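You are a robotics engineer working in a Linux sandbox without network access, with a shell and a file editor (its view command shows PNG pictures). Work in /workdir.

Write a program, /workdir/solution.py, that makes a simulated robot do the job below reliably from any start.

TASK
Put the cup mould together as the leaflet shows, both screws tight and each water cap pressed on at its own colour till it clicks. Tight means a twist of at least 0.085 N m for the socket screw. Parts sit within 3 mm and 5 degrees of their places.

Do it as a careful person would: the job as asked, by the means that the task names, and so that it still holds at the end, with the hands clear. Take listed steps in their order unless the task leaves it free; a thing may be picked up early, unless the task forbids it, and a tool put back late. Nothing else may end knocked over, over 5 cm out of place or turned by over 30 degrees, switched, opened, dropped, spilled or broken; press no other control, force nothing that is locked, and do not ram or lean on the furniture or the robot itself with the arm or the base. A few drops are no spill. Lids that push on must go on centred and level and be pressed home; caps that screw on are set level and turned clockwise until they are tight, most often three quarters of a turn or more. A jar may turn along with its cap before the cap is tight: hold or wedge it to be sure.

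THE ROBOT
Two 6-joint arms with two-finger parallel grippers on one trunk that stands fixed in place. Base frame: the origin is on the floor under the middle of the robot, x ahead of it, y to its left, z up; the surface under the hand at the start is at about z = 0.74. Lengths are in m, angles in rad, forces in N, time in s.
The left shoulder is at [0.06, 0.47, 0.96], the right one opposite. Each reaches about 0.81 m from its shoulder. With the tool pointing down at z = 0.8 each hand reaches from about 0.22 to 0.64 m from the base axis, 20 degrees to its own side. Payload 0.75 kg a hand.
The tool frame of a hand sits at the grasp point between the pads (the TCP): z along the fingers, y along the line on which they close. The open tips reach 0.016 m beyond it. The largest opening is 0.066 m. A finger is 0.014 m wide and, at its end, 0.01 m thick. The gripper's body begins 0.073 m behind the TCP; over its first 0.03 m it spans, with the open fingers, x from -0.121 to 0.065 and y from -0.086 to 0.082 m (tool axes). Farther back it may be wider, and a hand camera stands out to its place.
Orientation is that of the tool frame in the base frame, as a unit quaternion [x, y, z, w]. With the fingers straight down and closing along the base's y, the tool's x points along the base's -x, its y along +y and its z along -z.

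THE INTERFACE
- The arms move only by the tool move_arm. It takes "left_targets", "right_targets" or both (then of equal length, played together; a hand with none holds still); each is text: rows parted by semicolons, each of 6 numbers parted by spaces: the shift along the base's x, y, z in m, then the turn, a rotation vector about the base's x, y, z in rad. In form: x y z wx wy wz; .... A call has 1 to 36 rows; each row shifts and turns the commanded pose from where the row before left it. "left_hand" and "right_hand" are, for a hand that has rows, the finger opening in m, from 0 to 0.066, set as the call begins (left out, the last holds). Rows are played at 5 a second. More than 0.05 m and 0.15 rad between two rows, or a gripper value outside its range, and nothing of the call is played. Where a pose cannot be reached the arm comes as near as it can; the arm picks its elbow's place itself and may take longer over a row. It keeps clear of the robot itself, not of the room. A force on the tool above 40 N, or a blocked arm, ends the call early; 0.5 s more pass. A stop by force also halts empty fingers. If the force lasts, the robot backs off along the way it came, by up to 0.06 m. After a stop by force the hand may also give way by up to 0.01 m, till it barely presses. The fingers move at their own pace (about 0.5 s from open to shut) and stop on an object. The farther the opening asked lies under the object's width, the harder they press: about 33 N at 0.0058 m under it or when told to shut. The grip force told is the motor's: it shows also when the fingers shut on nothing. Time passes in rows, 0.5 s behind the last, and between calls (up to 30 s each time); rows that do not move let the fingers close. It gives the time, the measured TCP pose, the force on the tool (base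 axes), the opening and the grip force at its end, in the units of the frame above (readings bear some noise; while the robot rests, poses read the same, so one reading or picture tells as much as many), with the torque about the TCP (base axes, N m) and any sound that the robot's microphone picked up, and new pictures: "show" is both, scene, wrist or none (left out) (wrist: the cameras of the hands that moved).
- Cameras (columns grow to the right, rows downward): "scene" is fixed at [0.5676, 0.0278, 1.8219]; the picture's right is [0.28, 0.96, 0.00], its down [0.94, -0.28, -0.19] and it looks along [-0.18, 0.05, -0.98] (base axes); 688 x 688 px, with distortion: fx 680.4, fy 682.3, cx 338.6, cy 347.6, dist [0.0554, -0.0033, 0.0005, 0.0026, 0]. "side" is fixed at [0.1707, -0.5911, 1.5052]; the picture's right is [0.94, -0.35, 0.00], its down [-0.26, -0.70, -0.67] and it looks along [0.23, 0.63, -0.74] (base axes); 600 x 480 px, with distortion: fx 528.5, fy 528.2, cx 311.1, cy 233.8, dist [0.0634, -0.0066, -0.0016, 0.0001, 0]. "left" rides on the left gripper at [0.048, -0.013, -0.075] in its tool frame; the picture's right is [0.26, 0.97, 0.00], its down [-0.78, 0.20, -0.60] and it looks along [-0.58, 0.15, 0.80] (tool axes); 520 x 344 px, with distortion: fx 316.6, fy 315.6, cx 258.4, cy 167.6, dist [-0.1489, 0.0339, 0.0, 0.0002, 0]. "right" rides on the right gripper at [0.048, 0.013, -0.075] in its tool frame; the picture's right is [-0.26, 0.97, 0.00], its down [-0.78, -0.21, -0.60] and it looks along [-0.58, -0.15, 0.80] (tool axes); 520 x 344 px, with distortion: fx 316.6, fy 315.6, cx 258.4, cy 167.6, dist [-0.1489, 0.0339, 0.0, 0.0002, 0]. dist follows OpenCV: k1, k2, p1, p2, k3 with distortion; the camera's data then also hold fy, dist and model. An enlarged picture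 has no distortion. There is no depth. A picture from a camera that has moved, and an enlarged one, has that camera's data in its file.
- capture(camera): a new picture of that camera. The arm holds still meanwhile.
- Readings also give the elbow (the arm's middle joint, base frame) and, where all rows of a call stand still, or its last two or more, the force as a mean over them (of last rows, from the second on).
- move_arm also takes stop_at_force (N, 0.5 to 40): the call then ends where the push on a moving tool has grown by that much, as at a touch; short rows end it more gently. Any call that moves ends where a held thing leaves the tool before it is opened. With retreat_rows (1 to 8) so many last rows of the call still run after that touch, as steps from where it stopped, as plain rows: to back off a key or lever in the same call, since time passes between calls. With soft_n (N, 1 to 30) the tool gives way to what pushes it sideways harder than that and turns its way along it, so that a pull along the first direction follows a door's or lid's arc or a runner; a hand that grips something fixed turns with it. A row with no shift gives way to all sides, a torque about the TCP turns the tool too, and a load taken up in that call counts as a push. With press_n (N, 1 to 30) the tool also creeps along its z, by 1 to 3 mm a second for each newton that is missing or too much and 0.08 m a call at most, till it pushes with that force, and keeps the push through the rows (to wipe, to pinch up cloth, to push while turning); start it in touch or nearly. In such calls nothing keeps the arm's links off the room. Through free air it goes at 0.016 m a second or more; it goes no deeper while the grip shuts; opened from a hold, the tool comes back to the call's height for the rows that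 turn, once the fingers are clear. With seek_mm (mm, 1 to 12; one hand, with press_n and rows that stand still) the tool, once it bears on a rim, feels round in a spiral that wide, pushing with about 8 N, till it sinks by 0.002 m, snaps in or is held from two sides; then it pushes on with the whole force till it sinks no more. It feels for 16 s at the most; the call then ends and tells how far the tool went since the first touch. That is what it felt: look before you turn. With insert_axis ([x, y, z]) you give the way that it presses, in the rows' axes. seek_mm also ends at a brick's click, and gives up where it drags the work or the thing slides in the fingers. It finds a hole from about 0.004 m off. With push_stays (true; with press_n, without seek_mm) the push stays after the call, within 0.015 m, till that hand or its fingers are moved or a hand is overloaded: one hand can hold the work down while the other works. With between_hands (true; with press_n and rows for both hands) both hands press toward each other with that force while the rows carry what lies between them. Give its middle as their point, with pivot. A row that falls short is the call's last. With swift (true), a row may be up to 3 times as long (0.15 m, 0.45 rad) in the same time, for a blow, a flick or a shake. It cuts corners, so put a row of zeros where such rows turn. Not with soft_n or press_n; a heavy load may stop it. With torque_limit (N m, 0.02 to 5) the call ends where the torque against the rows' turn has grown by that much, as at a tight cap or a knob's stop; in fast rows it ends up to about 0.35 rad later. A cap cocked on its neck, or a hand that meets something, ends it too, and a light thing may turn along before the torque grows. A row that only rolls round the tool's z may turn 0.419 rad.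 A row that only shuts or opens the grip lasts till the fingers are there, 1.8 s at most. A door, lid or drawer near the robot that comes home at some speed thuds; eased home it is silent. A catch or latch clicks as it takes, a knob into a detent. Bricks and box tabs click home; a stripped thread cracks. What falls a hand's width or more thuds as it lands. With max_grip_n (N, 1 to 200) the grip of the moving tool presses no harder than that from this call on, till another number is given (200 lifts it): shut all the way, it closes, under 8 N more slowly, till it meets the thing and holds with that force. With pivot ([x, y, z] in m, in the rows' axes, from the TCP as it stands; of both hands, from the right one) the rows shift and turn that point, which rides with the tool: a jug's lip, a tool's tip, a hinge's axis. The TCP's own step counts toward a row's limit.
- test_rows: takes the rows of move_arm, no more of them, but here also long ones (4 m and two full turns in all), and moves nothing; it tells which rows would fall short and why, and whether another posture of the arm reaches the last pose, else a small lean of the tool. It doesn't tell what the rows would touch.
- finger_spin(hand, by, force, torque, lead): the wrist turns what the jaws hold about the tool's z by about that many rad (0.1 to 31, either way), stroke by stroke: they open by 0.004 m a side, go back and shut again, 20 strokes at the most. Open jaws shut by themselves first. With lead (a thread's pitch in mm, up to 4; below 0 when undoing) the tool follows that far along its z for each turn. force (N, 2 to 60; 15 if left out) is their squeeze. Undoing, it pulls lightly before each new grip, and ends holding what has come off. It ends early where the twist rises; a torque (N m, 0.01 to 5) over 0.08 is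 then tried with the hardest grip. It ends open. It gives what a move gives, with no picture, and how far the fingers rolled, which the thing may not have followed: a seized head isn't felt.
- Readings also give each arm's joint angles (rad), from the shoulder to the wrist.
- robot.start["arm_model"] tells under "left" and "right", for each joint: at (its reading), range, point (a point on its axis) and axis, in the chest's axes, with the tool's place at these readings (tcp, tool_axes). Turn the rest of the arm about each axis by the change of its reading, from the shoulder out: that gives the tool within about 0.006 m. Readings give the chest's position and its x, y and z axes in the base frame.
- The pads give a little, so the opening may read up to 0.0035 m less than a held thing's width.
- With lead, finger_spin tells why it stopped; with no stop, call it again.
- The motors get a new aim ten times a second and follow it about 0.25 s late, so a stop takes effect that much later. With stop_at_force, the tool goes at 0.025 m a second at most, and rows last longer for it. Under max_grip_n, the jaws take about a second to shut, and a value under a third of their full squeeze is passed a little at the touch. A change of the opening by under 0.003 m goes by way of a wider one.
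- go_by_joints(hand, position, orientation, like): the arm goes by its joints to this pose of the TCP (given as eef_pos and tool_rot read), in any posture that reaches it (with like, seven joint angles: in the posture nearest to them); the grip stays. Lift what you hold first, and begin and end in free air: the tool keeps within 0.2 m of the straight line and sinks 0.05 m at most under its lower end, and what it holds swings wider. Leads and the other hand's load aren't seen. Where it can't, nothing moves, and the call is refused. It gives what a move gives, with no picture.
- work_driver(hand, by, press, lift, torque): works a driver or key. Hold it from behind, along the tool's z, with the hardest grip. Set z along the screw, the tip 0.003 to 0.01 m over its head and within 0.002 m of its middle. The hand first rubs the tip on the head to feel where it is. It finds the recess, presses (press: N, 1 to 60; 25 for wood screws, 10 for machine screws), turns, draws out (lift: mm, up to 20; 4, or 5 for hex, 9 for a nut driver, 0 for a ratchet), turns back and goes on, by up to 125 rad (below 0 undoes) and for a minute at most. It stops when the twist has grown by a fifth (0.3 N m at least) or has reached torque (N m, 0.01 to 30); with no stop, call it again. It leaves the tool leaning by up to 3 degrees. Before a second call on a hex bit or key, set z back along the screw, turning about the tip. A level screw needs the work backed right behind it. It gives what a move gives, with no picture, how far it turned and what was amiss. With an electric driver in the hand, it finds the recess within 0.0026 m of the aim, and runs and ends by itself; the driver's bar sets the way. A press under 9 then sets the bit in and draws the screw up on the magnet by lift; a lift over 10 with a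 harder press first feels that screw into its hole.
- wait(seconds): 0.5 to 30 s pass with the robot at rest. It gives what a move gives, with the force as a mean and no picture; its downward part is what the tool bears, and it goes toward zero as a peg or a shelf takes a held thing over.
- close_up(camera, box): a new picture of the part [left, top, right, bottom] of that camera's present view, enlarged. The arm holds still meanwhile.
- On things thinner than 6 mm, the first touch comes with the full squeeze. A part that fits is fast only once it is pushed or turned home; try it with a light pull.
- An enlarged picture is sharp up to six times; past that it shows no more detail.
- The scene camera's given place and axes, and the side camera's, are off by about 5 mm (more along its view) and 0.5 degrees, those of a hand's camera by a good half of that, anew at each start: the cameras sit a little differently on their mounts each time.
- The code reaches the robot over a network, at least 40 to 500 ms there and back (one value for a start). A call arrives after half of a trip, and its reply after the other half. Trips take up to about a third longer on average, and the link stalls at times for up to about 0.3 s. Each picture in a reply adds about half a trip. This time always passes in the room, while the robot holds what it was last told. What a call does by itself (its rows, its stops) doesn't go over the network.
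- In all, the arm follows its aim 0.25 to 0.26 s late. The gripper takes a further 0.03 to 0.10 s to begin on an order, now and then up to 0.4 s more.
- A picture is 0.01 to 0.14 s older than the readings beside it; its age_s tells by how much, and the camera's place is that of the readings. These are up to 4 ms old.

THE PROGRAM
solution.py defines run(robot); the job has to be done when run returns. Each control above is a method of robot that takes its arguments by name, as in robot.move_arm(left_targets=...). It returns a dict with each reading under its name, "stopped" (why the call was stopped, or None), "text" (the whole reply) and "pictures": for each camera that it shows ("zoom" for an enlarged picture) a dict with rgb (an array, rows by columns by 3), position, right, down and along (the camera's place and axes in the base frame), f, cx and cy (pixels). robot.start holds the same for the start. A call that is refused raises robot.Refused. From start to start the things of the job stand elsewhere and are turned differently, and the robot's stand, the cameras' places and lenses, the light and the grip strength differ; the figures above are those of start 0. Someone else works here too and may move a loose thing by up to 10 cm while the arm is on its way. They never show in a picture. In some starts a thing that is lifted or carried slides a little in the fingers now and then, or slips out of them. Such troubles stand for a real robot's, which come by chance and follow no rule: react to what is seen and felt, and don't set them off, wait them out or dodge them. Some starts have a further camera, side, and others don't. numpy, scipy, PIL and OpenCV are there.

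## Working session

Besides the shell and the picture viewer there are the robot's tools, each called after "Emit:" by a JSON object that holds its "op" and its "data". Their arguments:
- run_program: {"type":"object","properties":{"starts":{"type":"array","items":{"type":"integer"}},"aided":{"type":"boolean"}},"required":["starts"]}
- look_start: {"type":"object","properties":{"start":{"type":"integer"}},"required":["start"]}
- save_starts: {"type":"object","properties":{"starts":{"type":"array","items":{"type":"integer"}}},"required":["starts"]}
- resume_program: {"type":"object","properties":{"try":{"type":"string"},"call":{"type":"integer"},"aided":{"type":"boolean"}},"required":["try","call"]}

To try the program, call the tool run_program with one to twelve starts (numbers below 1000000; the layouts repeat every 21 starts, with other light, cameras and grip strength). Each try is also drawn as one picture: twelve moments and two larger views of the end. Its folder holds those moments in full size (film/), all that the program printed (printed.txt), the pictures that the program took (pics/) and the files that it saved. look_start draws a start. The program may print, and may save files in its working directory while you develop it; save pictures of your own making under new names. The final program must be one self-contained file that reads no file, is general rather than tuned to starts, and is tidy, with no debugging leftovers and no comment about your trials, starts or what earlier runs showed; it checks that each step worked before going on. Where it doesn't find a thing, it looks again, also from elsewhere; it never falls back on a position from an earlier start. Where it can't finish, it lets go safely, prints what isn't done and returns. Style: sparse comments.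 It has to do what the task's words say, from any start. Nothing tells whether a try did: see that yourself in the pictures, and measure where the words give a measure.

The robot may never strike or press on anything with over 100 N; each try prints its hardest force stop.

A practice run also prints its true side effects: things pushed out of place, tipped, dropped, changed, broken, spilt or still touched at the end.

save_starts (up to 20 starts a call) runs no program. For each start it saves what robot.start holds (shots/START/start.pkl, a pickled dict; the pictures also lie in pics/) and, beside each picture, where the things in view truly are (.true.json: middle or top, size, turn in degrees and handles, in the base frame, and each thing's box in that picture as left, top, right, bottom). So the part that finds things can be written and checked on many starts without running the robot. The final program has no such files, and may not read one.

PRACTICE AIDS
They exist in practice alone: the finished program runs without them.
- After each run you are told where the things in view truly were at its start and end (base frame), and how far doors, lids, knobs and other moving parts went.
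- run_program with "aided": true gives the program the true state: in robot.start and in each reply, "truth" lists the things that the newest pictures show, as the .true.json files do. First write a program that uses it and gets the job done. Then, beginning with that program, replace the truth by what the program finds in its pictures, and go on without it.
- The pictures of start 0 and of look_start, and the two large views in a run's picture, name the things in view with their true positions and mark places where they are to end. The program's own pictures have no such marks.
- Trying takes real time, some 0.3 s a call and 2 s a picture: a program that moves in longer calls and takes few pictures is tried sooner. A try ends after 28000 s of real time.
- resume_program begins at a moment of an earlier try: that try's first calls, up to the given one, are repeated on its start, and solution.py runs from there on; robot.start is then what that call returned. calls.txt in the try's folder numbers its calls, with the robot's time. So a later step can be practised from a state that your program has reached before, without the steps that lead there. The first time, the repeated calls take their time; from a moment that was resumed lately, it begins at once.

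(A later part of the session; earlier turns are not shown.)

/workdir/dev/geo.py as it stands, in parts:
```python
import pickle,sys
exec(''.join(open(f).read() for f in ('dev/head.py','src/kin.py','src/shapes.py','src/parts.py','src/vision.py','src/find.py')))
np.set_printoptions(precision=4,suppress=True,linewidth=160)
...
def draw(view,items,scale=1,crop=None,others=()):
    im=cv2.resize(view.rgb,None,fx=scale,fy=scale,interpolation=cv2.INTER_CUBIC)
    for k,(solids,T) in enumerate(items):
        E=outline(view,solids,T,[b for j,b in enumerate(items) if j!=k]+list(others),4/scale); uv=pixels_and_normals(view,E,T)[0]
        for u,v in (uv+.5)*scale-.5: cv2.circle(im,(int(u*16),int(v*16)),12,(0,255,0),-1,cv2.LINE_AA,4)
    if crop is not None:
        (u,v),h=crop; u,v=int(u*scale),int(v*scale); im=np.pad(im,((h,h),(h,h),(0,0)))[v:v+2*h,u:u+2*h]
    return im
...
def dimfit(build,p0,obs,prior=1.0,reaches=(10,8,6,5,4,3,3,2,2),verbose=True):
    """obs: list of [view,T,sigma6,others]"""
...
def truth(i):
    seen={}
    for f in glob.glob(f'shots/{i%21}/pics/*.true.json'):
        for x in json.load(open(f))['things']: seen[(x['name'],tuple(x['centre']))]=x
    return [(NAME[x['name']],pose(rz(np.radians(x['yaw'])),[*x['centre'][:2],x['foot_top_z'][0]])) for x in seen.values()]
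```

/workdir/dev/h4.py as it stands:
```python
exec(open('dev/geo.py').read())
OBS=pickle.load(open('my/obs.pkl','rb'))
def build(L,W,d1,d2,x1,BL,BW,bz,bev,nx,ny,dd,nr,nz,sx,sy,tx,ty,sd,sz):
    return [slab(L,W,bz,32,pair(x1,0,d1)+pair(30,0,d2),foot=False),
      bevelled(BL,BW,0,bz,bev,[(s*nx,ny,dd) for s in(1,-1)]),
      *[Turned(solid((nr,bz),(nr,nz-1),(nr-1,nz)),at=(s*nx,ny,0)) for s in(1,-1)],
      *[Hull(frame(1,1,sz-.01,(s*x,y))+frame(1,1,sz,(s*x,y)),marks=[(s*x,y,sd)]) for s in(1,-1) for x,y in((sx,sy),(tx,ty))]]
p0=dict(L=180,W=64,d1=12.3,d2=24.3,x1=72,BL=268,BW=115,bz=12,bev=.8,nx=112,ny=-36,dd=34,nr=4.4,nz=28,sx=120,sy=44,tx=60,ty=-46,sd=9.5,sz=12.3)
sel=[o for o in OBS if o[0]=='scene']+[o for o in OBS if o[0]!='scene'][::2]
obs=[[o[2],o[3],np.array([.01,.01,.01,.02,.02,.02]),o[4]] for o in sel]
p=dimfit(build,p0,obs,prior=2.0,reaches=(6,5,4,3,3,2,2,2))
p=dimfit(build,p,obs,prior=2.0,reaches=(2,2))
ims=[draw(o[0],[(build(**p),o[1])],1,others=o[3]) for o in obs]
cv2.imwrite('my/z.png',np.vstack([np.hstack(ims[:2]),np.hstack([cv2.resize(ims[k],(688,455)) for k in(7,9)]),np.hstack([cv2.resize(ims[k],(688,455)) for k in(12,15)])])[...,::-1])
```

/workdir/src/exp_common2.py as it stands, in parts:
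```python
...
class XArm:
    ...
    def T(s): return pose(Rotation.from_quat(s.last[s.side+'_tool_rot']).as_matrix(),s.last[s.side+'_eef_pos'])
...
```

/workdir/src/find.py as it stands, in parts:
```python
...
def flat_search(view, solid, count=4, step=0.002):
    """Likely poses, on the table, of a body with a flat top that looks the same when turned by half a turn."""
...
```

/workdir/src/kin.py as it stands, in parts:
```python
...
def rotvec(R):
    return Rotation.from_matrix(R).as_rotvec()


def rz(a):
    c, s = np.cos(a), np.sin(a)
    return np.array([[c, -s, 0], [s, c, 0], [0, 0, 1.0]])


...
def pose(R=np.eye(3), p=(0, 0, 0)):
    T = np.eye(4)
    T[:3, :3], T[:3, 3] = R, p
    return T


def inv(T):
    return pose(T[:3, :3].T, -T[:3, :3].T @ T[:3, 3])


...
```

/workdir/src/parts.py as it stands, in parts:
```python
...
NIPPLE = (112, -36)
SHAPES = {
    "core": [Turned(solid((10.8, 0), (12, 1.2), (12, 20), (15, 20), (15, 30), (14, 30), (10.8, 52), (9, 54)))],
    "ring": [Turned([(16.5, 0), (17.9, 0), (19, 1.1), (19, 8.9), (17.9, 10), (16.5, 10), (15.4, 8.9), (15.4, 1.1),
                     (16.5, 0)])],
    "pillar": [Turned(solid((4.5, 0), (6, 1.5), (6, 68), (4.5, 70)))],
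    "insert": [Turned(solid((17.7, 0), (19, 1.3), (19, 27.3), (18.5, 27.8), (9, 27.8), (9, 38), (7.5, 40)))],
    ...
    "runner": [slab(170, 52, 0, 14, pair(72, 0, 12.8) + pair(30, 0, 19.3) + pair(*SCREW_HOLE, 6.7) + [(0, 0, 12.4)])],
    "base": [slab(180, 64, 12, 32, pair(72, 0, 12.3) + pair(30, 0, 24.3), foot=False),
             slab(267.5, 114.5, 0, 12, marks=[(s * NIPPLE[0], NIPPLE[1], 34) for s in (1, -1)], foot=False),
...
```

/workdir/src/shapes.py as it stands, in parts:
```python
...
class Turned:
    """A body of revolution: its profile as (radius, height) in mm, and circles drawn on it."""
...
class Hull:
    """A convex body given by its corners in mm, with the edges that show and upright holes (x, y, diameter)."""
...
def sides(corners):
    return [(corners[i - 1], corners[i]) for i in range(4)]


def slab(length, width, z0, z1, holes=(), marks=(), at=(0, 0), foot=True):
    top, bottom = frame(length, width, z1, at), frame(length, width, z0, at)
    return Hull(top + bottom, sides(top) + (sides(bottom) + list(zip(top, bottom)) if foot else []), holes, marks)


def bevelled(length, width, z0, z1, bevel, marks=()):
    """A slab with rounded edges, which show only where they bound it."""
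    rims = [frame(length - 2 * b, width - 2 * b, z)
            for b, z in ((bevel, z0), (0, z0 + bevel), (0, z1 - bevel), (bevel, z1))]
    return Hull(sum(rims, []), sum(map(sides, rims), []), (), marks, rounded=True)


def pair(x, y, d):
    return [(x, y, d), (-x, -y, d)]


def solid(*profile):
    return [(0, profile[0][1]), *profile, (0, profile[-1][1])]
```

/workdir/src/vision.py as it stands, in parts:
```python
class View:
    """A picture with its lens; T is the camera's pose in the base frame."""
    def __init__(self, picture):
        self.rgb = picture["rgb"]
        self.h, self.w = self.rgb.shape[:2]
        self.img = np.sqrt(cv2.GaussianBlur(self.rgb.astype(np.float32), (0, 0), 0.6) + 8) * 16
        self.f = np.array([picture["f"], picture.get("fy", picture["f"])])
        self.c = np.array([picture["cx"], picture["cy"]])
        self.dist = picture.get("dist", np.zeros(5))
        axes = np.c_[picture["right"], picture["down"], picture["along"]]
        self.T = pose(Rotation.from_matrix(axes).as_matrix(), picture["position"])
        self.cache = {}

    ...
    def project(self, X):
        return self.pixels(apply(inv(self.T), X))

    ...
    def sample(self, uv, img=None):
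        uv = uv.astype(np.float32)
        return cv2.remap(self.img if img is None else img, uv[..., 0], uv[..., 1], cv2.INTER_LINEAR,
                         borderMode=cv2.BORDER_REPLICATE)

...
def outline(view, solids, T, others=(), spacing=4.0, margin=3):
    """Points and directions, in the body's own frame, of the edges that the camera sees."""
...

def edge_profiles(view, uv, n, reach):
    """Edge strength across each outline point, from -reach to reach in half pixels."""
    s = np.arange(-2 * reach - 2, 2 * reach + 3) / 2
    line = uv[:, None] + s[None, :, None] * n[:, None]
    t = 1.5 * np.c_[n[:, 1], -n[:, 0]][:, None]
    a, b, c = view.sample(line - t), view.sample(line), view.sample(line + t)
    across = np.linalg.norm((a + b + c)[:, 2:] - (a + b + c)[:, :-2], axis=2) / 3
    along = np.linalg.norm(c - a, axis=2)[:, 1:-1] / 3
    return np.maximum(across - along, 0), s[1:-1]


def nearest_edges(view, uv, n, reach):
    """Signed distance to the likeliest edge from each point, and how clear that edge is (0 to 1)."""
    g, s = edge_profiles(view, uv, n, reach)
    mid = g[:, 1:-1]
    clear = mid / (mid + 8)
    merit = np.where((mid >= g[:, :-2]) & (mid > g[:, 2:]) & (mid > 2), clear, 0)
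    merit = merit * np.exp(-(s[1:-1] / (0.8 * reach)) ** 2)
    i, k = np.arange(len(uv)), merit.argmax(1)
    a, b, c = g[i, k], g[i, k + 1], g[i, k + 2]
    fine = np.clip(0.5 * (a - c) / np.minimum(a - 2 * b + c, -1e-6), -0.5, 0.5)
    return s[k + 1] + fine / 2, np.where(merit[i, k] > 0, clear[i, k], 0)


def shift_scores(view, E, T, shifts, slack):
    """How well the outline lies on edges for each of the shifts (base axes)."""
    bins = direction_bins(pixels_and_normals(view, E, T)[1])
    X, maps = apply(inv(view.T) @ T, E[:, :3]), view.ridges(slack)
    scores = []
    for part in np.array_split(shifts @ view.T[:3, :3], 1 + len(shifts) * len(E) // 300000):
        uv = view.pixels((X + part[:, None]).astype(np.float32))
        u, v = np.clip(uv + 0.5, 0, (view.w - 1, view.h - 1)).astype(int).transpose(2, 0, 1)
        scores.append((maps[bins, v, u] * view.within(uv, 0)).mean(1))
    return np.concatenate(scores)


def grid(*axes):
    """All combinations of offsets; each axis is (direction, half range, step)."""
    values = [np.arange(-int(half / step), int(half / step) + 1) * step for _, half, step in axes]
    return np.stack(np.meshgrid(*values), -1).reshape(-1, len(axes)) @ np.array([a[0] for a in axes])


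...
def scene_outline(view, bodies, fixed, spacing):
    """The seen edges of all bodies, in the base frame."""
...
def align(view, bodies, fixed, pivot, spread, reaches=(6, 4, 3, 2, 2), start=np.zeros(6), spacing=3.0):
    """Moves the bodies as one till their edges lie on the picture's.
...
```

View /workdir/my/z.png

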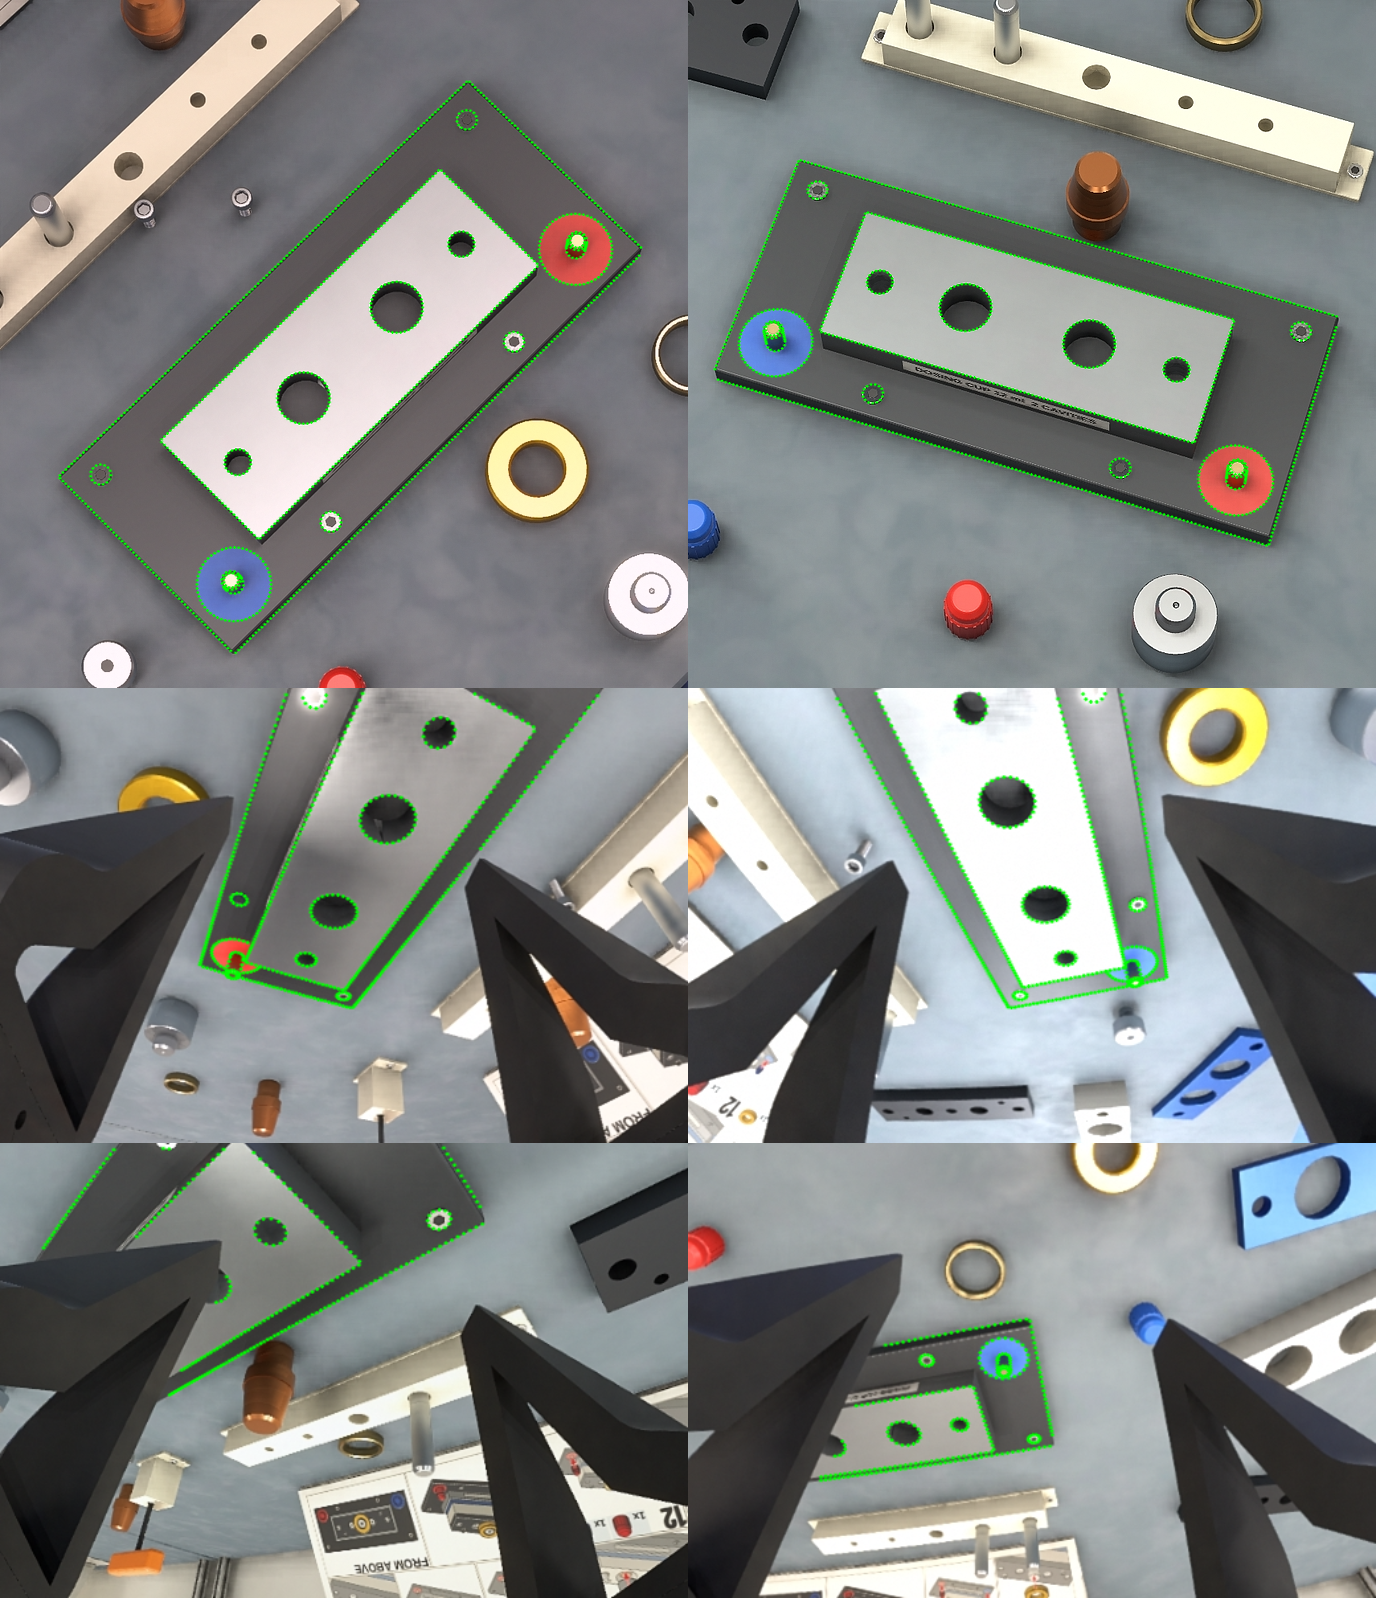

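```bash
cd /workdir && cat > dev/h5.py <<'E'
exec(open('dev/h4.py').read().split('obs=[[')[0])
p0.update(BL=269.3,BW=115.6,bev=1.1,ty=-47,sz=13.6)
for name,sel in (('scene',[o for o in OBS if o[0]=='scene']),('hand',[o for o in OBS if o[0]!='scene'][::3])):
  for g in (0.5,1,1.5,2.2):
    for o in sel: o[2].img=cv2.GaussianBlur((o[2].rgb.astype(np.float32)/128)**g*128/g,(0,0),.6)
    obs=[[o[2],o[3],np.array([.01,.01,.01,.02,.02,.02]),o[4]] for o in sel]
    print(name,g,end=' '); p=dimfit(build,p0,obs,prior=2.0,reaches=(4,3,2,2))
E
time python dev/h5.py
```

```text
scene 0.5 L=180.18(0.16) W=64.21(0.06) d1=12.14(0.06) d2=24.11(0.05) x1=71.98(0.07) BL=269.81(0.24) BW=115.84(0.12) bz=12.29(0.13) bev=1.32(0.13) nx=111.98(0.10) ny=-36.00(0.04) dd=34.09(0.05) nr=4.42(0.02) nz=27.75(0.18) sx=119.93(0.12) sy=44.10(0.07) tx=59.96(0.07) ty=-46.94(0.07) sd=8.99(0.06) sz=14.16(0.18) rms 0.16
scene 1 L=180.09(0.16) W=64.14(0.06) d1=12.23(0.06) d2=24.18(0.04) x1=71.97(0.07) BL=269.81(0.24) BW=115.87(0.12) bz=12.24(0.13) bev=1.34(0.13) nx=111.97(0.10) ny=-35.99(0.04) dd=34.02(0.05) nr=4.43(0.02) nz=27.79(0.18) sx=119.91(0.12) sy=44.08(0.07) tx=59.95(0.07) ty=-46.94(0.07) sd=8.98(0.06) sz=14.15(0.18) rms 0.15
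scene 1.5 L=180.02(0.16) W=64.08(0.06) d1=12.31(0.06) d2=24.25(0.04) x1=71.97(0.07) BL=269.82(0.23) BW=115.91(0.12) bz=12.20(0.13) bev=1.35(0.13) nx=111.96(0.10) ny=-35.99(0.04) dd=33.95(0.05) nr=4.44(0.02) nz=27.79(0.18) sx=119.91(0.12) sy=44.07(0.07) tx=59.95(0.07) ty=-46.94(0.07) sd=8.96(0.06) sz=14.15(0.18) rms 0.15
scene 2.2 L=179.95(0.16) W=64.01(0.06) d1=12.38(0.06) d2=24.32(0.04) x1=71.97(0.07) BL=269.84(0.23) BW=115.96(0.12) bz=12.17(0.13) bev=1.38(0.14) nx=111.95(0.10) ny=-35.98(0.04) dd=33.86(0.05) nr=4.46(0.02) nz=27.81(0.18) sx=119.91(0.12) sy=44.06(0.07) tx=59.95(0.07) ty=-46.94(0.07) sd=8.92(0.06) sz=14.15(0.18) rms 0.15
hand 0.5 L=180.15(0.24) W=64.22(0.10) d1=11.83(0.08) d2=23.76(0.07) x1=71.93(0.11) BL=269.46(0.35) BW=115.56(0.18) bz=12.18(0.09) bev=1.21(0.13) nx=111.90(0.15) ny=-35.92(0.07) dd=34.27(0.09) nr=4.25(0.04) nz=28.12(0.11) sx=119.88(0.18) sy=43.99(0.15) tx=59.83(0.11) ty=-46.88(0.11) sd=9.58(0.09) sz=13.70(0.12) rms 0.19
hand 1 L=180.04(0.23) W=64.13(0.10) d1=12.00(0.08) d2=23.93(0.06) x1=71.93(0.11) BL=269.44(0.35) BW=115.58(0.18) bz=12.17(0.09) bev=1.12(0.13) nx=111.91(0.15) ny=-35.93(0.07) dd=34.12(0.08) nr=4.29(0.04) nz=28.07(0.11) sx=119.88(0.18) sy=43.99(0.14) tx=59.79(0.11) ty=-46.88(0.11) sd=9.53(0.09) sz=13.70(0.12) rms 0.18
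hand 1.5 L=179.94(0.23) W=64.04(0.10) d1=12.14(0.08) d2=24.08(0.06) x1=71.93(0.11) BL=269.41(0.35) BW=115.59(0.18) bz=12.16(0.09) bev=1.03(0.13) nx=111.90(0.15) ny=-35.93(0.07) dd=33.96(0.08) nr=4.34(0.04) nz=27.97(0.11) sx=119.86(0.18) sy=43.98(0.14) tx=59.78(0.11) ty=-46.85(0.11) sd=9.43(0.09) sz=13.74(0.12) rms 0.18
hand 2.2 L=179.84(0.23) W=63.92(0.10) d1=12.31(0.08) d2=24.26(0.06) x1=71.93(0.11) BL=269.42(0.35) BW=115.63(0.18) bz=12.16(0.09) bev=0.93(0.13) nx=111.91(0.15) ny=-35.94(0.07) dd=33.75(0.08) nr=4.40(0.04) nz=27.84(0.11) sx=119.86(0.18) sy=43.99(0.14) tx=59.77(0.11) ty=-46.84(0.11) sd=9.33(0.09) sz=13.75(0.12) rms 0.18
real	0m40.554s
user	0m44.412s
sys	0m0.987s
```

```bash
cd /workdir && python - <<'E'
s=open('src/vision.py').read()
s=s.replace('''        self.img = np.sqrt(cv2.GaussianBlur(self.rgb.astype(np.float32), (0, 0), 0.6) + 8) * 16
''','''        self.light = cv2.GaussianBlur(self.rgb.astype(np.float32) ** 2 / 256, (0, 0), 0.6)
        self.img = np.sqrt(np.sqrt(self.light) + 0.5) * 64
''')
a=s.index('def edge_profiles'); b=s.index('def shift_scores')
s=s[:a]+'''def nearest_edges(view, uv, n, reach):
    """Signed distance to the likeliest edge from each point, and how clear that edge is (0 to 1)."""
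    s = np.arange(-2 * reach - 2, 2 * reach + 3) / 2
    line = uv[:, None] + s[None, :, None] * n[:, None]
    t = 1.5 * np.c_[n[:, 1], -n[:, 0]][:, None]
    left, middle, right = (view.sample(line + k * t, view.light) for k in (-1, 0, 1))
    mean = (left + middle + right) / 3
    across = np.linalg.norm(mean[:, 2:] - mean[:, :-2], axis=2)
    g = np.maximum(across - np.linalg.norm(right - left, axis=2)[:, 1:-1] / 3, 0)
    s, peak = s[2:-2], g[:, 1:-1]
    contrast = peak * 16 / (mean[:, 2:-2].mean(2) + 1) ** 0.75
    clear = contrast / (contrast + 8)
    merit = np.where((peak >= g[:, :-2]) & (peak > g[:, 2:]) & (contrast > 2), clear, 0)
    merit = merit * np.exp(-(s / (0.8 * reach)) ** 2)
    i, k = np.arange(len(uv)), merit.argmax(1)
    a, b, c = g[i, k], g[i, k + 1], g[i, k + 2]
    fine = np.clip(0.5 * (a - c) / np.minimum(a - 2 * b + c, -1e-6), -0.5, 0.5)
    return s[k] + fine / 2, np.where(merit[i, k] > 0, clear[i, k], 0)


'''+s[b:]
open('src/vision.py','w').write(s)
s=open('src/parts.py').read()
a=s.index('    "base": ['); b=s.index('    "rack"')
s=s[:a]+'''    "base": [slab(180, 64, 12, 32, pair(72, 0, 12.4) + pair(30, 0, 24.4), foot=False),
             bevelled(269.6, 115.8, 0, 12.15, 1.1, [(s * NIPPLE[0], NIPPLE[1], 33.9) for s in (1, -1)]),
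             *[Turned(solid((4.45, 12), (4.45, 27), (3.4, 28)), at=(s * NIPPLE[0], NIPPLE[1], 0)) for s in (1, -1)],
             *[Turned(solid((4.55, 13.9), (2, 14)), at=(s * x, y, 0)) for s in (1, -1)
               for x, y in ((120, 44), (60, -47))]],
'''+s[b:]
open('src/parts.py','w').write(s)
E
cat > dev/h6.py <<'E'
exec(open('dev/geo.py').read())
OBS=pickle.load(open('my/obs.pkl','rb'))
for o in OBS:
    v=o[2]; v.light=cv2.GaussianBlur(v.rgb.astype(np.float32)**2/256,(0,0),.6)
def build(x0,y0,L,W,H,h1,h2,h3,h4,h5,d1,d3,d4,FL,FW,FH):
    return [slab(L,W,FH,H,[(h1+x0,y0,d1),(h2+x0,y0,d1),(h3+x0,y0,d3),(h4+x0,y0,d4),(h5+x0,y0,d4)],at=(x0,y0),foot=False),slab(FL,FW,0,FH,at=(x0,y0),foot=False)]
p0=dict(x0=0,y0=137,L=230,W=26,H=22,h1=-95,h2=-50,h3=-5,h4=38,h5=75,d1=14,d3=13.5,d4=7,FL=254,FW=28,FH=2)
sel=[o for o in OBS if o[0]=='scene']+[o for o in OBS if o[0]!='scene'][::2]
obs=[]
for o in sel:
    D,sh,C=align(o[2],[(SHAPES['base'],o[3])],o[4],o[3][:3,3],[.01]*3+[.02]*3,(3,2,2))
    obs.append([o[2],D@o[3],np.array([.0002]*3+[.001]*3),o[4]])
p=dimfit(build,p0,obs,prior=4.0,reaches=(12,10,8,6,5,4,3,3,2,2))
ims=[draw(o[0],[(build(**p),o[1])],1,others=o[3]) for o in obs]
cv2.imwrite('my/z.png',np.vstack([np.hstack(ims[:2]),np.hstack([cv2.resize(ims[k],(688,455)) for k in(6,8)])])[...,::-1])
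E
time python dev/h6.py
```

```text
x0=0.02(0.07) y0=136.78(0.08) L=229.64(0.10) W=27.93(0.03) H=26.00(0.07) h1=-99.89(0.08) h2=-54.96(0.07) h3=-9.98(0.06) h4=35.00(0.08) h5=74.97(0.08) d1=13.79(0.07) d3=13.56(0.07) d4=7.17(0.07) FL=253.79(0.10) FW=27.94(0.06) FH=2.52(0.09) rms 0.24
real	0m15.515s
user	0m16.606s
sys	0m1.829s
```

View /workdir/my/z.png

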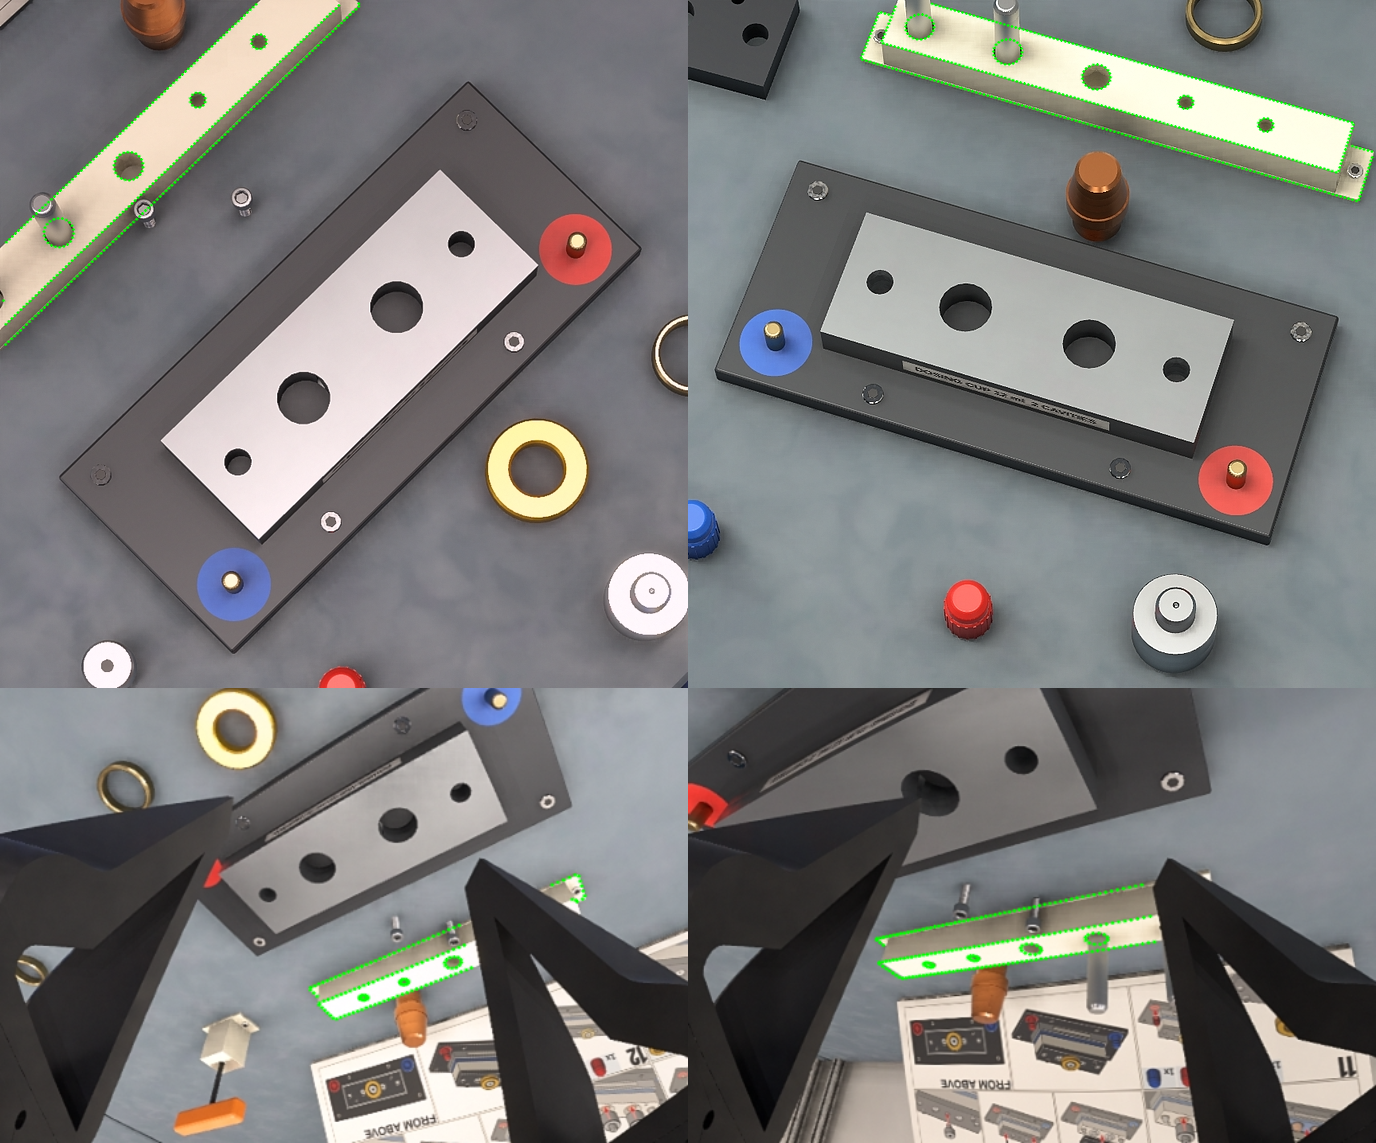

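```bash
cd /workdir && python - <<'E'
s=open('src/parts.py').read()
a=s.index('    "rack"'); b=s.index('}\n',a)
s=s[:a]+'''    "rack": [slab(230, 28, 2.5, 26, [(-100, 0, 13.8), (-55, 0, 13.8), (-10, 0, 13.6), (35, 0, 7.2), (75, 0, 7.2)],
                  foot=False), slab(254, 28, 0, 2.5, foot=False)],
'''+s[b:]
open('src/parts.py','w').write(s)
E
cat > dev/h7.py <<'E'
exec(open('dev/geo.py').read())
s=pickle.load(open('shots/0/start.pkl','rb'))
def ray(v,uv):
    x=cv2.undistortPoints(np.array([[uv]],float),np.array([[v.f[0],0,v.c[0]],[0,v.f[1],v.c[1]],[0,0,1]]),np.array(v.dist))[0,0]
    return v.T[:3,3],v.T[:3,:3]@np.r_[x,1]
sc,sd=View(s['pictures']['scene']),View(s['pictures']['side'])
for v,uv in((sc,(511,531)),(sc,(240,607)),(sd,(406,138)),(sd,(541,275))):
    o,d=ray(v,uv); print(o+d*(.74-o[2])/d[2])
o,d=ray(sd,(481,16)); print(o+d*(.23-o[1])/d[1])
E
python dev/h7.py
```

```text
[0.7128 0.259  0.74  ]
[ 0.7023 -0.1661  0.74  ]
[0.7175 0.2559 0.74  ]
[ 0.7618 -0.1841  0.74  ]
[0.8201 0.23   1.0185]
```

```bash
cd /workdir && cat > dev/h8.py <<'E'
exec(open('dev/geo.py').read())
def leaf(W,H,B,z0):
    f=[(-W/2,0,z0),(W/2,0,z0),(W/2,B,H),(-W/2,B,H)]
    return [Hull(f+[(-W/2+20,B,0),(W/2-20,B,0)],sides(f))]
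def key(L,W,H,T):
    return [slab(L,W,H-T,H,foot=False)]
obs=[];ims=[];ko=[]
for i in (2,4,5,7,8,13,14,16,17,18,12,1):
    s=pickle.load(open(f'shots/{i}/start.pkl','rb')); v=View(s['pictures']['scene'])
    pl=max((T for k,T in truth(i) if k=='pillar'),key=lambda T:T[1,3]); B=pose(rz(-np.pi/2),[pl[0,3]-.137,pl[1,3]-.1,.74])
    bodies=[(SHAPES['base'],B),(SHAPES['rack'],B@pose(p=(0,.137,0)))]+[(SHAPES[k],T) for k,T in truth(i)]
    E=scene_outline(v,bodies,[],4); G=grid((np.eye(3)[0],.025,.001),(np.eye(3)[1],.025,.001)); g=G[shift_scores(v,E,np.eye(4),G,2).argmax()]
    D,sh,C=align(v,bodies,[],B[:3,3],[.01]*3+[.01]*3,(4,3,2,2),np.r_[g,0,0,0]); v.T=inv(D)@v.T
    best=(0,)
    for a in np.radians(np.arange(-16,17,2)):
        T=B@pose(rz(a),(0,.25,0)); E=outline(v,leaf(425,270,120,0),T); G=grid((np.eye(3)[0],.05,.003),(np.eye(3)[1],.08,.003)); sc=shift_scores(v,E,T,G,4)
        if sc.max()>best[0]: best=(sc.max(),pose(p=G[sc.argmax()])@T)
    obs.append([v,best[1],np.array([.02,.02,1e-5,1e-5,1e-5,.1]),[],B])
p=dimfit(leaf,dict(W=425,H=270,B=120,z0=1),obs,prior=30,reaches=(16,14,12,10,8,6,5,4,3,3,2))
for o in obs:
    R=inv(o[4])@o[1]; print((R[:3,3]*1e3).round(),np.degrees(rotvec(R[:3,:3])[2]).round(1))
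    ims.append(cv2.resize(draw(o[0],[(leaf(**p),o[1])]),(430,430),interpolation=cv2.INTER_AREA))
cv2.imwrite('my/z.png',np.vstack([np.hstack(ims[i:i+4]) for i in(0,4,8)])[...,::-1])
E
time python dev/h8.py
```

```text
W=420.36(0.45) H=266.95(0.82) B=137.89(0.36) z0=21.59(1.28) rms 0.24
[-51. 267.  -0.] -0.2
[ 24. 262.  -0.] 5.9
[ 73. 227.  -0.] 1.0
[ 28. 245.   0.] -1.6
[ 31. 254.   0.] -6.0
[ 45. 252.  -0.] -7.6
[ 39. 280.   0.] 0.7
[-17. 241.  -0.] -9.0
[ 87. 240.  -0.] -15.5
[ 58. 269.   0.] -0.9
[ 75. 236.   0.] -1.6
[ 53. 258.  -0.] -1.5
real	0m27.686s
user	0m25.524s
sys	0m3.440s
```

View /workdir/my/z.png

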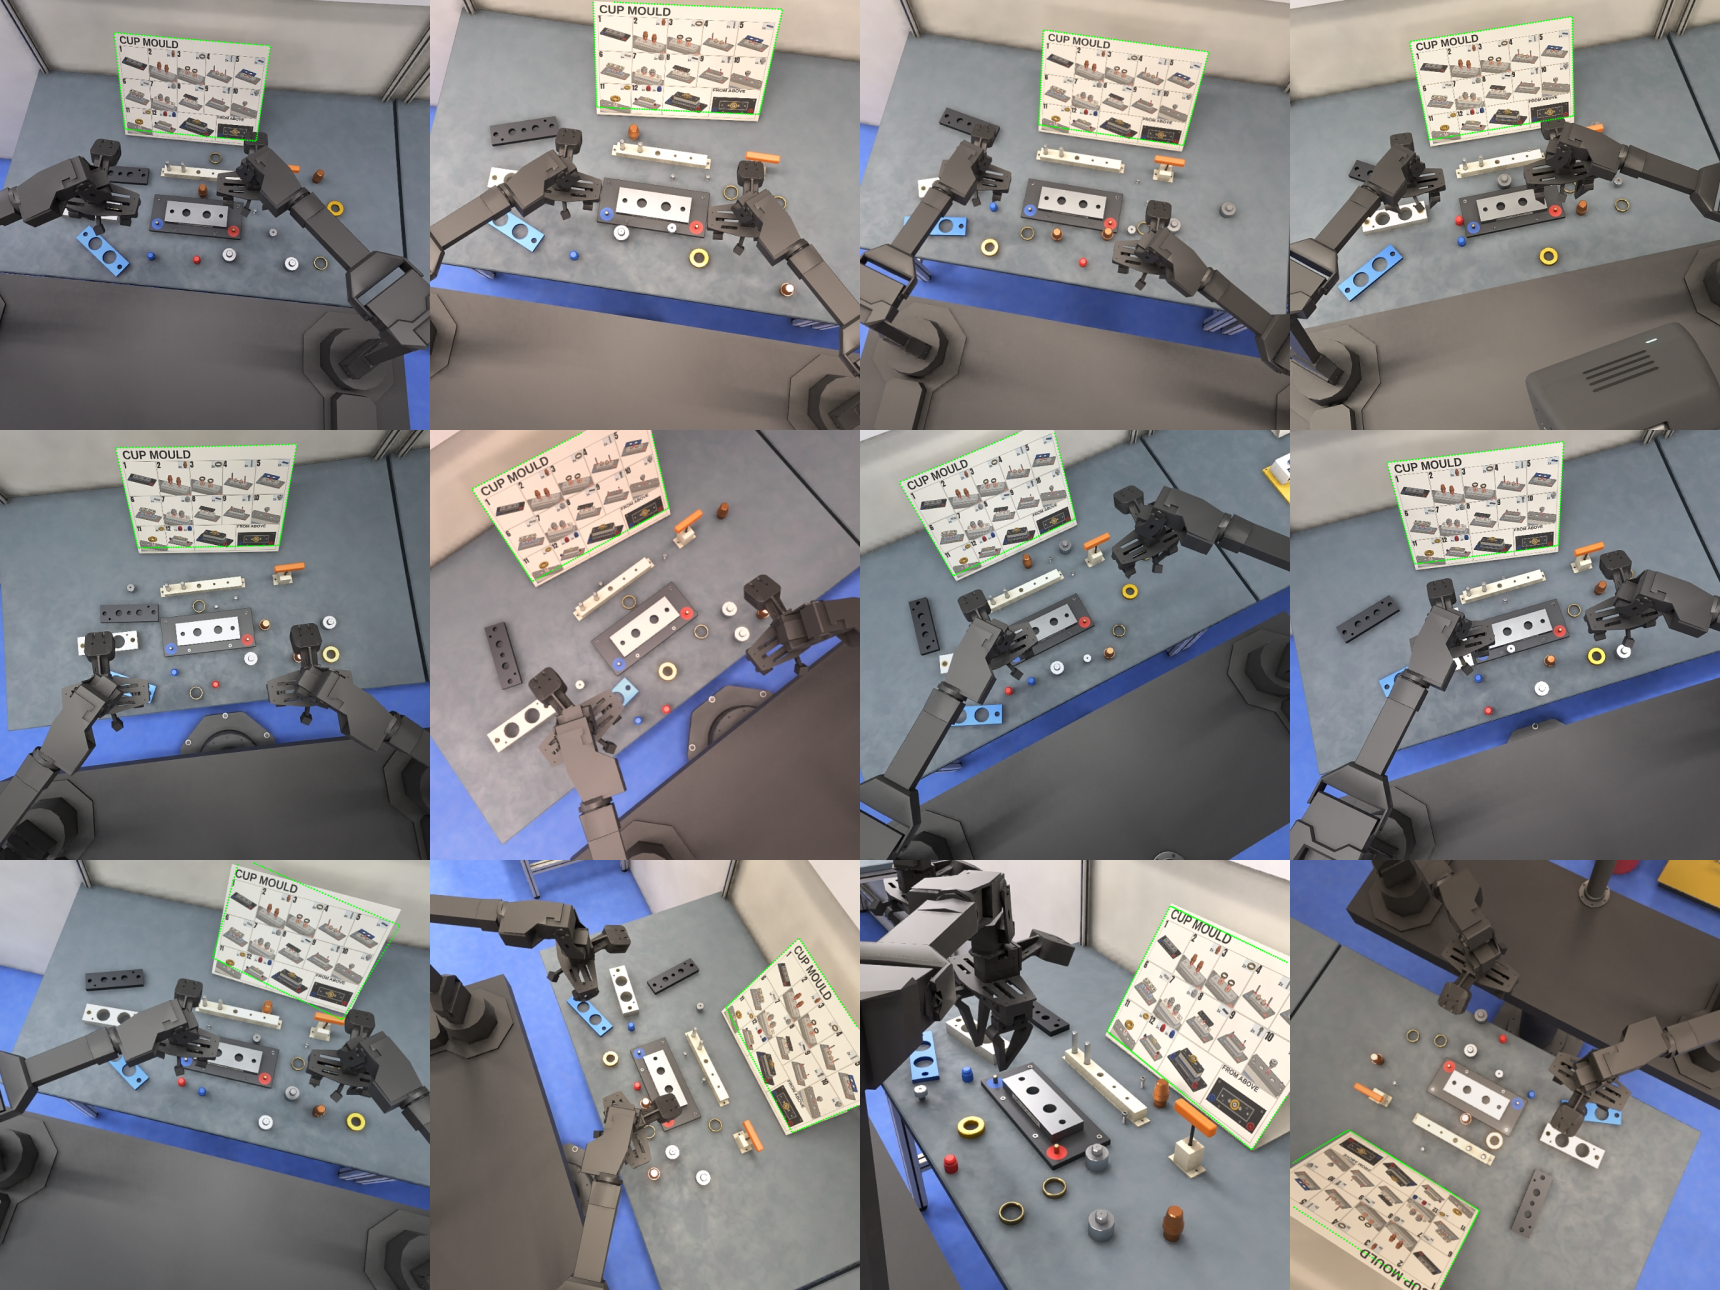

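```bash
cd /workdir && cat > dev/h9.py <<'E'
exec(open('dev/geo.py').read())
ims=[]
for i in (21,23,26,29,31,33):
    d=pickle.load(open(f'runs/008_start{i}/d.pkl','rb')); v=View(d['scene'])
    T=flat_search(v,SHAPES['base'][0],1)[0][1]; z=View(d['mould']); bodies=[(SHAPES['base'],T),(SHAPES['rack'],T@pose(p=(0,.137,0)))]
    D,sh,C=align(z,bodies,[],T[:3,3],[.01,.01,.01,.01,.01,.03],(10,8,6,4,3,2,2)); A=D@T
    tr=truth(i); pl=max((T for k,T in tr if k=='pillar'),key=lambda T:T[1,3]); B=pose(rz(-np.pi/2),[pl[0,3]-.137,pl[1,3]-.1,.74])
    tiles=[View(t) for t in d['tiles']]
    for t in tiles+[v]: t.T=B@inv(A)@t.T
    print(i,sh,np.degrees(rotvec(A[:3,:3]@B[:3,:3].T)),np.sqrt(np.diag(C))[3:]*57)
    row=[]
    for k,T in tr+[('key',B@pose(p=(.235,.137,.05)))]:
        t=min(tiles,key=lambda t:np.abs(t.project(T[:3,3])-344).max())
        if k!='key':
            D,sh,C=align(t,[(SHAPES[k],T)],[b for b in [(SHAPES[kk],TT) for kk,TT in tr if TT is not T]+[(SHAPES['base'],B),(SHAPES['rack'],B@pose(p=(0,.137,0)))]],T[:3,3],[.003,.003,1e-6,1e-6,1e-6,.02],(4,3,2,2))
            print('   ',k,((D@T-T)[:2,3]*1e3).round(1),round(sh,2),end='')
        if k in('key','screw','bush','ring','insert','collar','core'):
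            u,w=t.project(T[:3,3]+[0,0,.012]).astype(int); h=100 if k=='key' else 50
            row.append(cv2.resize(np.pad(t.rgb,((h,h),(h,h),(0,0)))[w:w+2*h,u:u+2*h],(150,150)))
    print(); ims.append(np.hstack(row))
cv2.imwrite('my/z.png',np.vstack(ims)[...,::-1])
E
time python dev/h9.py
```

```text
21 0.9640437727983324 [-0.0574  0.4578 -0.1589] [0.0662 0.0455 0.0159]
    stripper [0.4 0.3] 0.83    cavity [ 0.3 -0. ] 0.91    runner [ 0.4 -0. ] 0.97    pillar [-0.3 -0. ] 0.87    core [-0.1 -0.6] 0.82    ring [-0.1  0.6] 0.81    insert [-0.4  0.1] 0.83    pillar [-0.3  0.1] 0.82    core [ 0.5 -0.3] 0.96    ring [ 0.5 -0. ] 0.74    insert [0.6 0.2] 0.78    bush [ 0.1 -0.2] 0.76    collar [ 0.4 -0.3] 0.68    screw [ 0.1 -0. ] 0.69    screw [-0.1 -0.1] 0.63    cap [-0.5  0.1] 0.9
23 0.9660774008600096 [ 0.1841 -0.4713  0.3426] [0.0419 0.0321 0.0169]
    stripper [ 0.2 -0.1] 0.74    cavity [0.2 0.1] 0.96    runner [-0.2 -0.3] 0.97    pillar [-0.3 -0.1] 0.86    core [-0.3 -0.6] 0.93    ring [ 0.4 -0.2] 0.87    insert [ 0.2 -0.4] 0.75    pillar [-0.3 -0.1] 0.88    core [0.1 0. ] 0.87    ring [-0.4 -0.2] 0.83    insert [-0.2 -0.3] 0.74    bush [ 0.1 -0. ] 0.88    collar [ 0.1 -0.5] 0.8    screw [ 0.3 -0.2] 0.77    screw [-0.5 -0.4] 0.65    cap [ 0.3 -0. ] 0.97
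26 0.9512195121951219 [ 0.134  -0.0807  0.6698] [0.0558 0.0401 0.0164]
    stripper [ 0.2 -0.6] 0.82    cavity [0.4 0. ] 0.86    runner [0.8 0.2] 0.96    pillar [-0.4  0. ] 0.76    core [0.2 0. ] 0.87    ring [0.3 0.2] 0.71    insert [-0.3  0.5] 0.77    pillar [-0.2  0.1] 0.72    core [-0.3  0.1] 0.91    ring [0.3 0.5] 0.68    insert [-0.2 -0.5] 0.77    bush [-0.1 -0.4] 0.64    collar [ 0.3 -0.5] 0.55    screw [-0.3  0.2] 0.69    screw [-0.2  0.3] 0.6    cap [0.2 0.1] 0.87
29 0.9795291709314228 [ 0.1837  0.1959 -0.3319] [0.0564 0.0512 0.0136]
    stripper [-0.4 -0. ] 0.82    cavity [-0.  -0.1] 0.93    runner [-0.5 -0.2] 0.98    pillar [-0. -0.] 0.95    core [0.2 0.1] 0.99    ring [-0.5  0.1] 0.78    insert [-0.5 -0.4] 0.8    pillar [-0.   0.1] 0.87    core [ 0.4 -0. ] 0.94    ring [-0.2 -0.3] 0.86    insert [-0.2  0.3] 0.8    bush [-0.1 -0.1] 0.8    collar [ 0.5 -0.4] 0.83    screw [-0.5 -0.1] 0.78    screw [-0.1 -0.1] 0.7    cap [-0.7  0. ] 0.91
31 0.9167446211412535 [-0.3938  0.3863  0.126 ] [0.0887 0.07   0.01  ]
    stripper [ 0.4 -0.1] 0.82    cavity [-0.2 -0.5] 0.94    runner [ 0.5 -0.5] 0.91    pillar [-0.1 -0.2] 0.84    core [-0.5 -0.1] 0.92    ring [-0.3 -0.6] 0.62    insert [-0.3 -0.4] 0.83    pillar [-0.1 -0.1] 0.79    core [-0.5 -0.3] 0.92    ring [ 0.4 -0. ] 0.62    insert [ 0.2 -0.5] 0.78    bush [-0.1  0.2] 0.57    collar [-0.  -0.4] 0.49    screw [0.4 0.2] 0.69    screw [-0.  -0.4] 0.66    cap [-0.2 -0.4] 0.66
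33 0.9537037037037037 [-0.0703 -0.2495  0.4901] [0.0596 0.0453 0.0161]
    stripper [ 0.5 -0.6] 0.85    cavity [-0.   0.2] 0.93    runner [0.2 0.3] 0.98    pillar [-0.3 -0.1] 0.78    core [ 0.2 -0.3] 0.95    ring [-0.4  0.5] 0.68    insert [-0.4  0.3] 0.74    pillar [-0.3 -0. ] 0.8    core [0.1 0.1] 0.87    ring [-0.6 -0.1] 0.7    insert [0.1 0.1] 0.75    bush [ 0.1 -0.1] 0.72    collar [0.1 0.5] 0.71    screw [-0.3  0.2] 0.67    screw [-0.   0.2] 0.68    cap [-0.2 -0.1] 0.86
real	0m14.789s
user	0m12.504s
sys	0m2.449s
```

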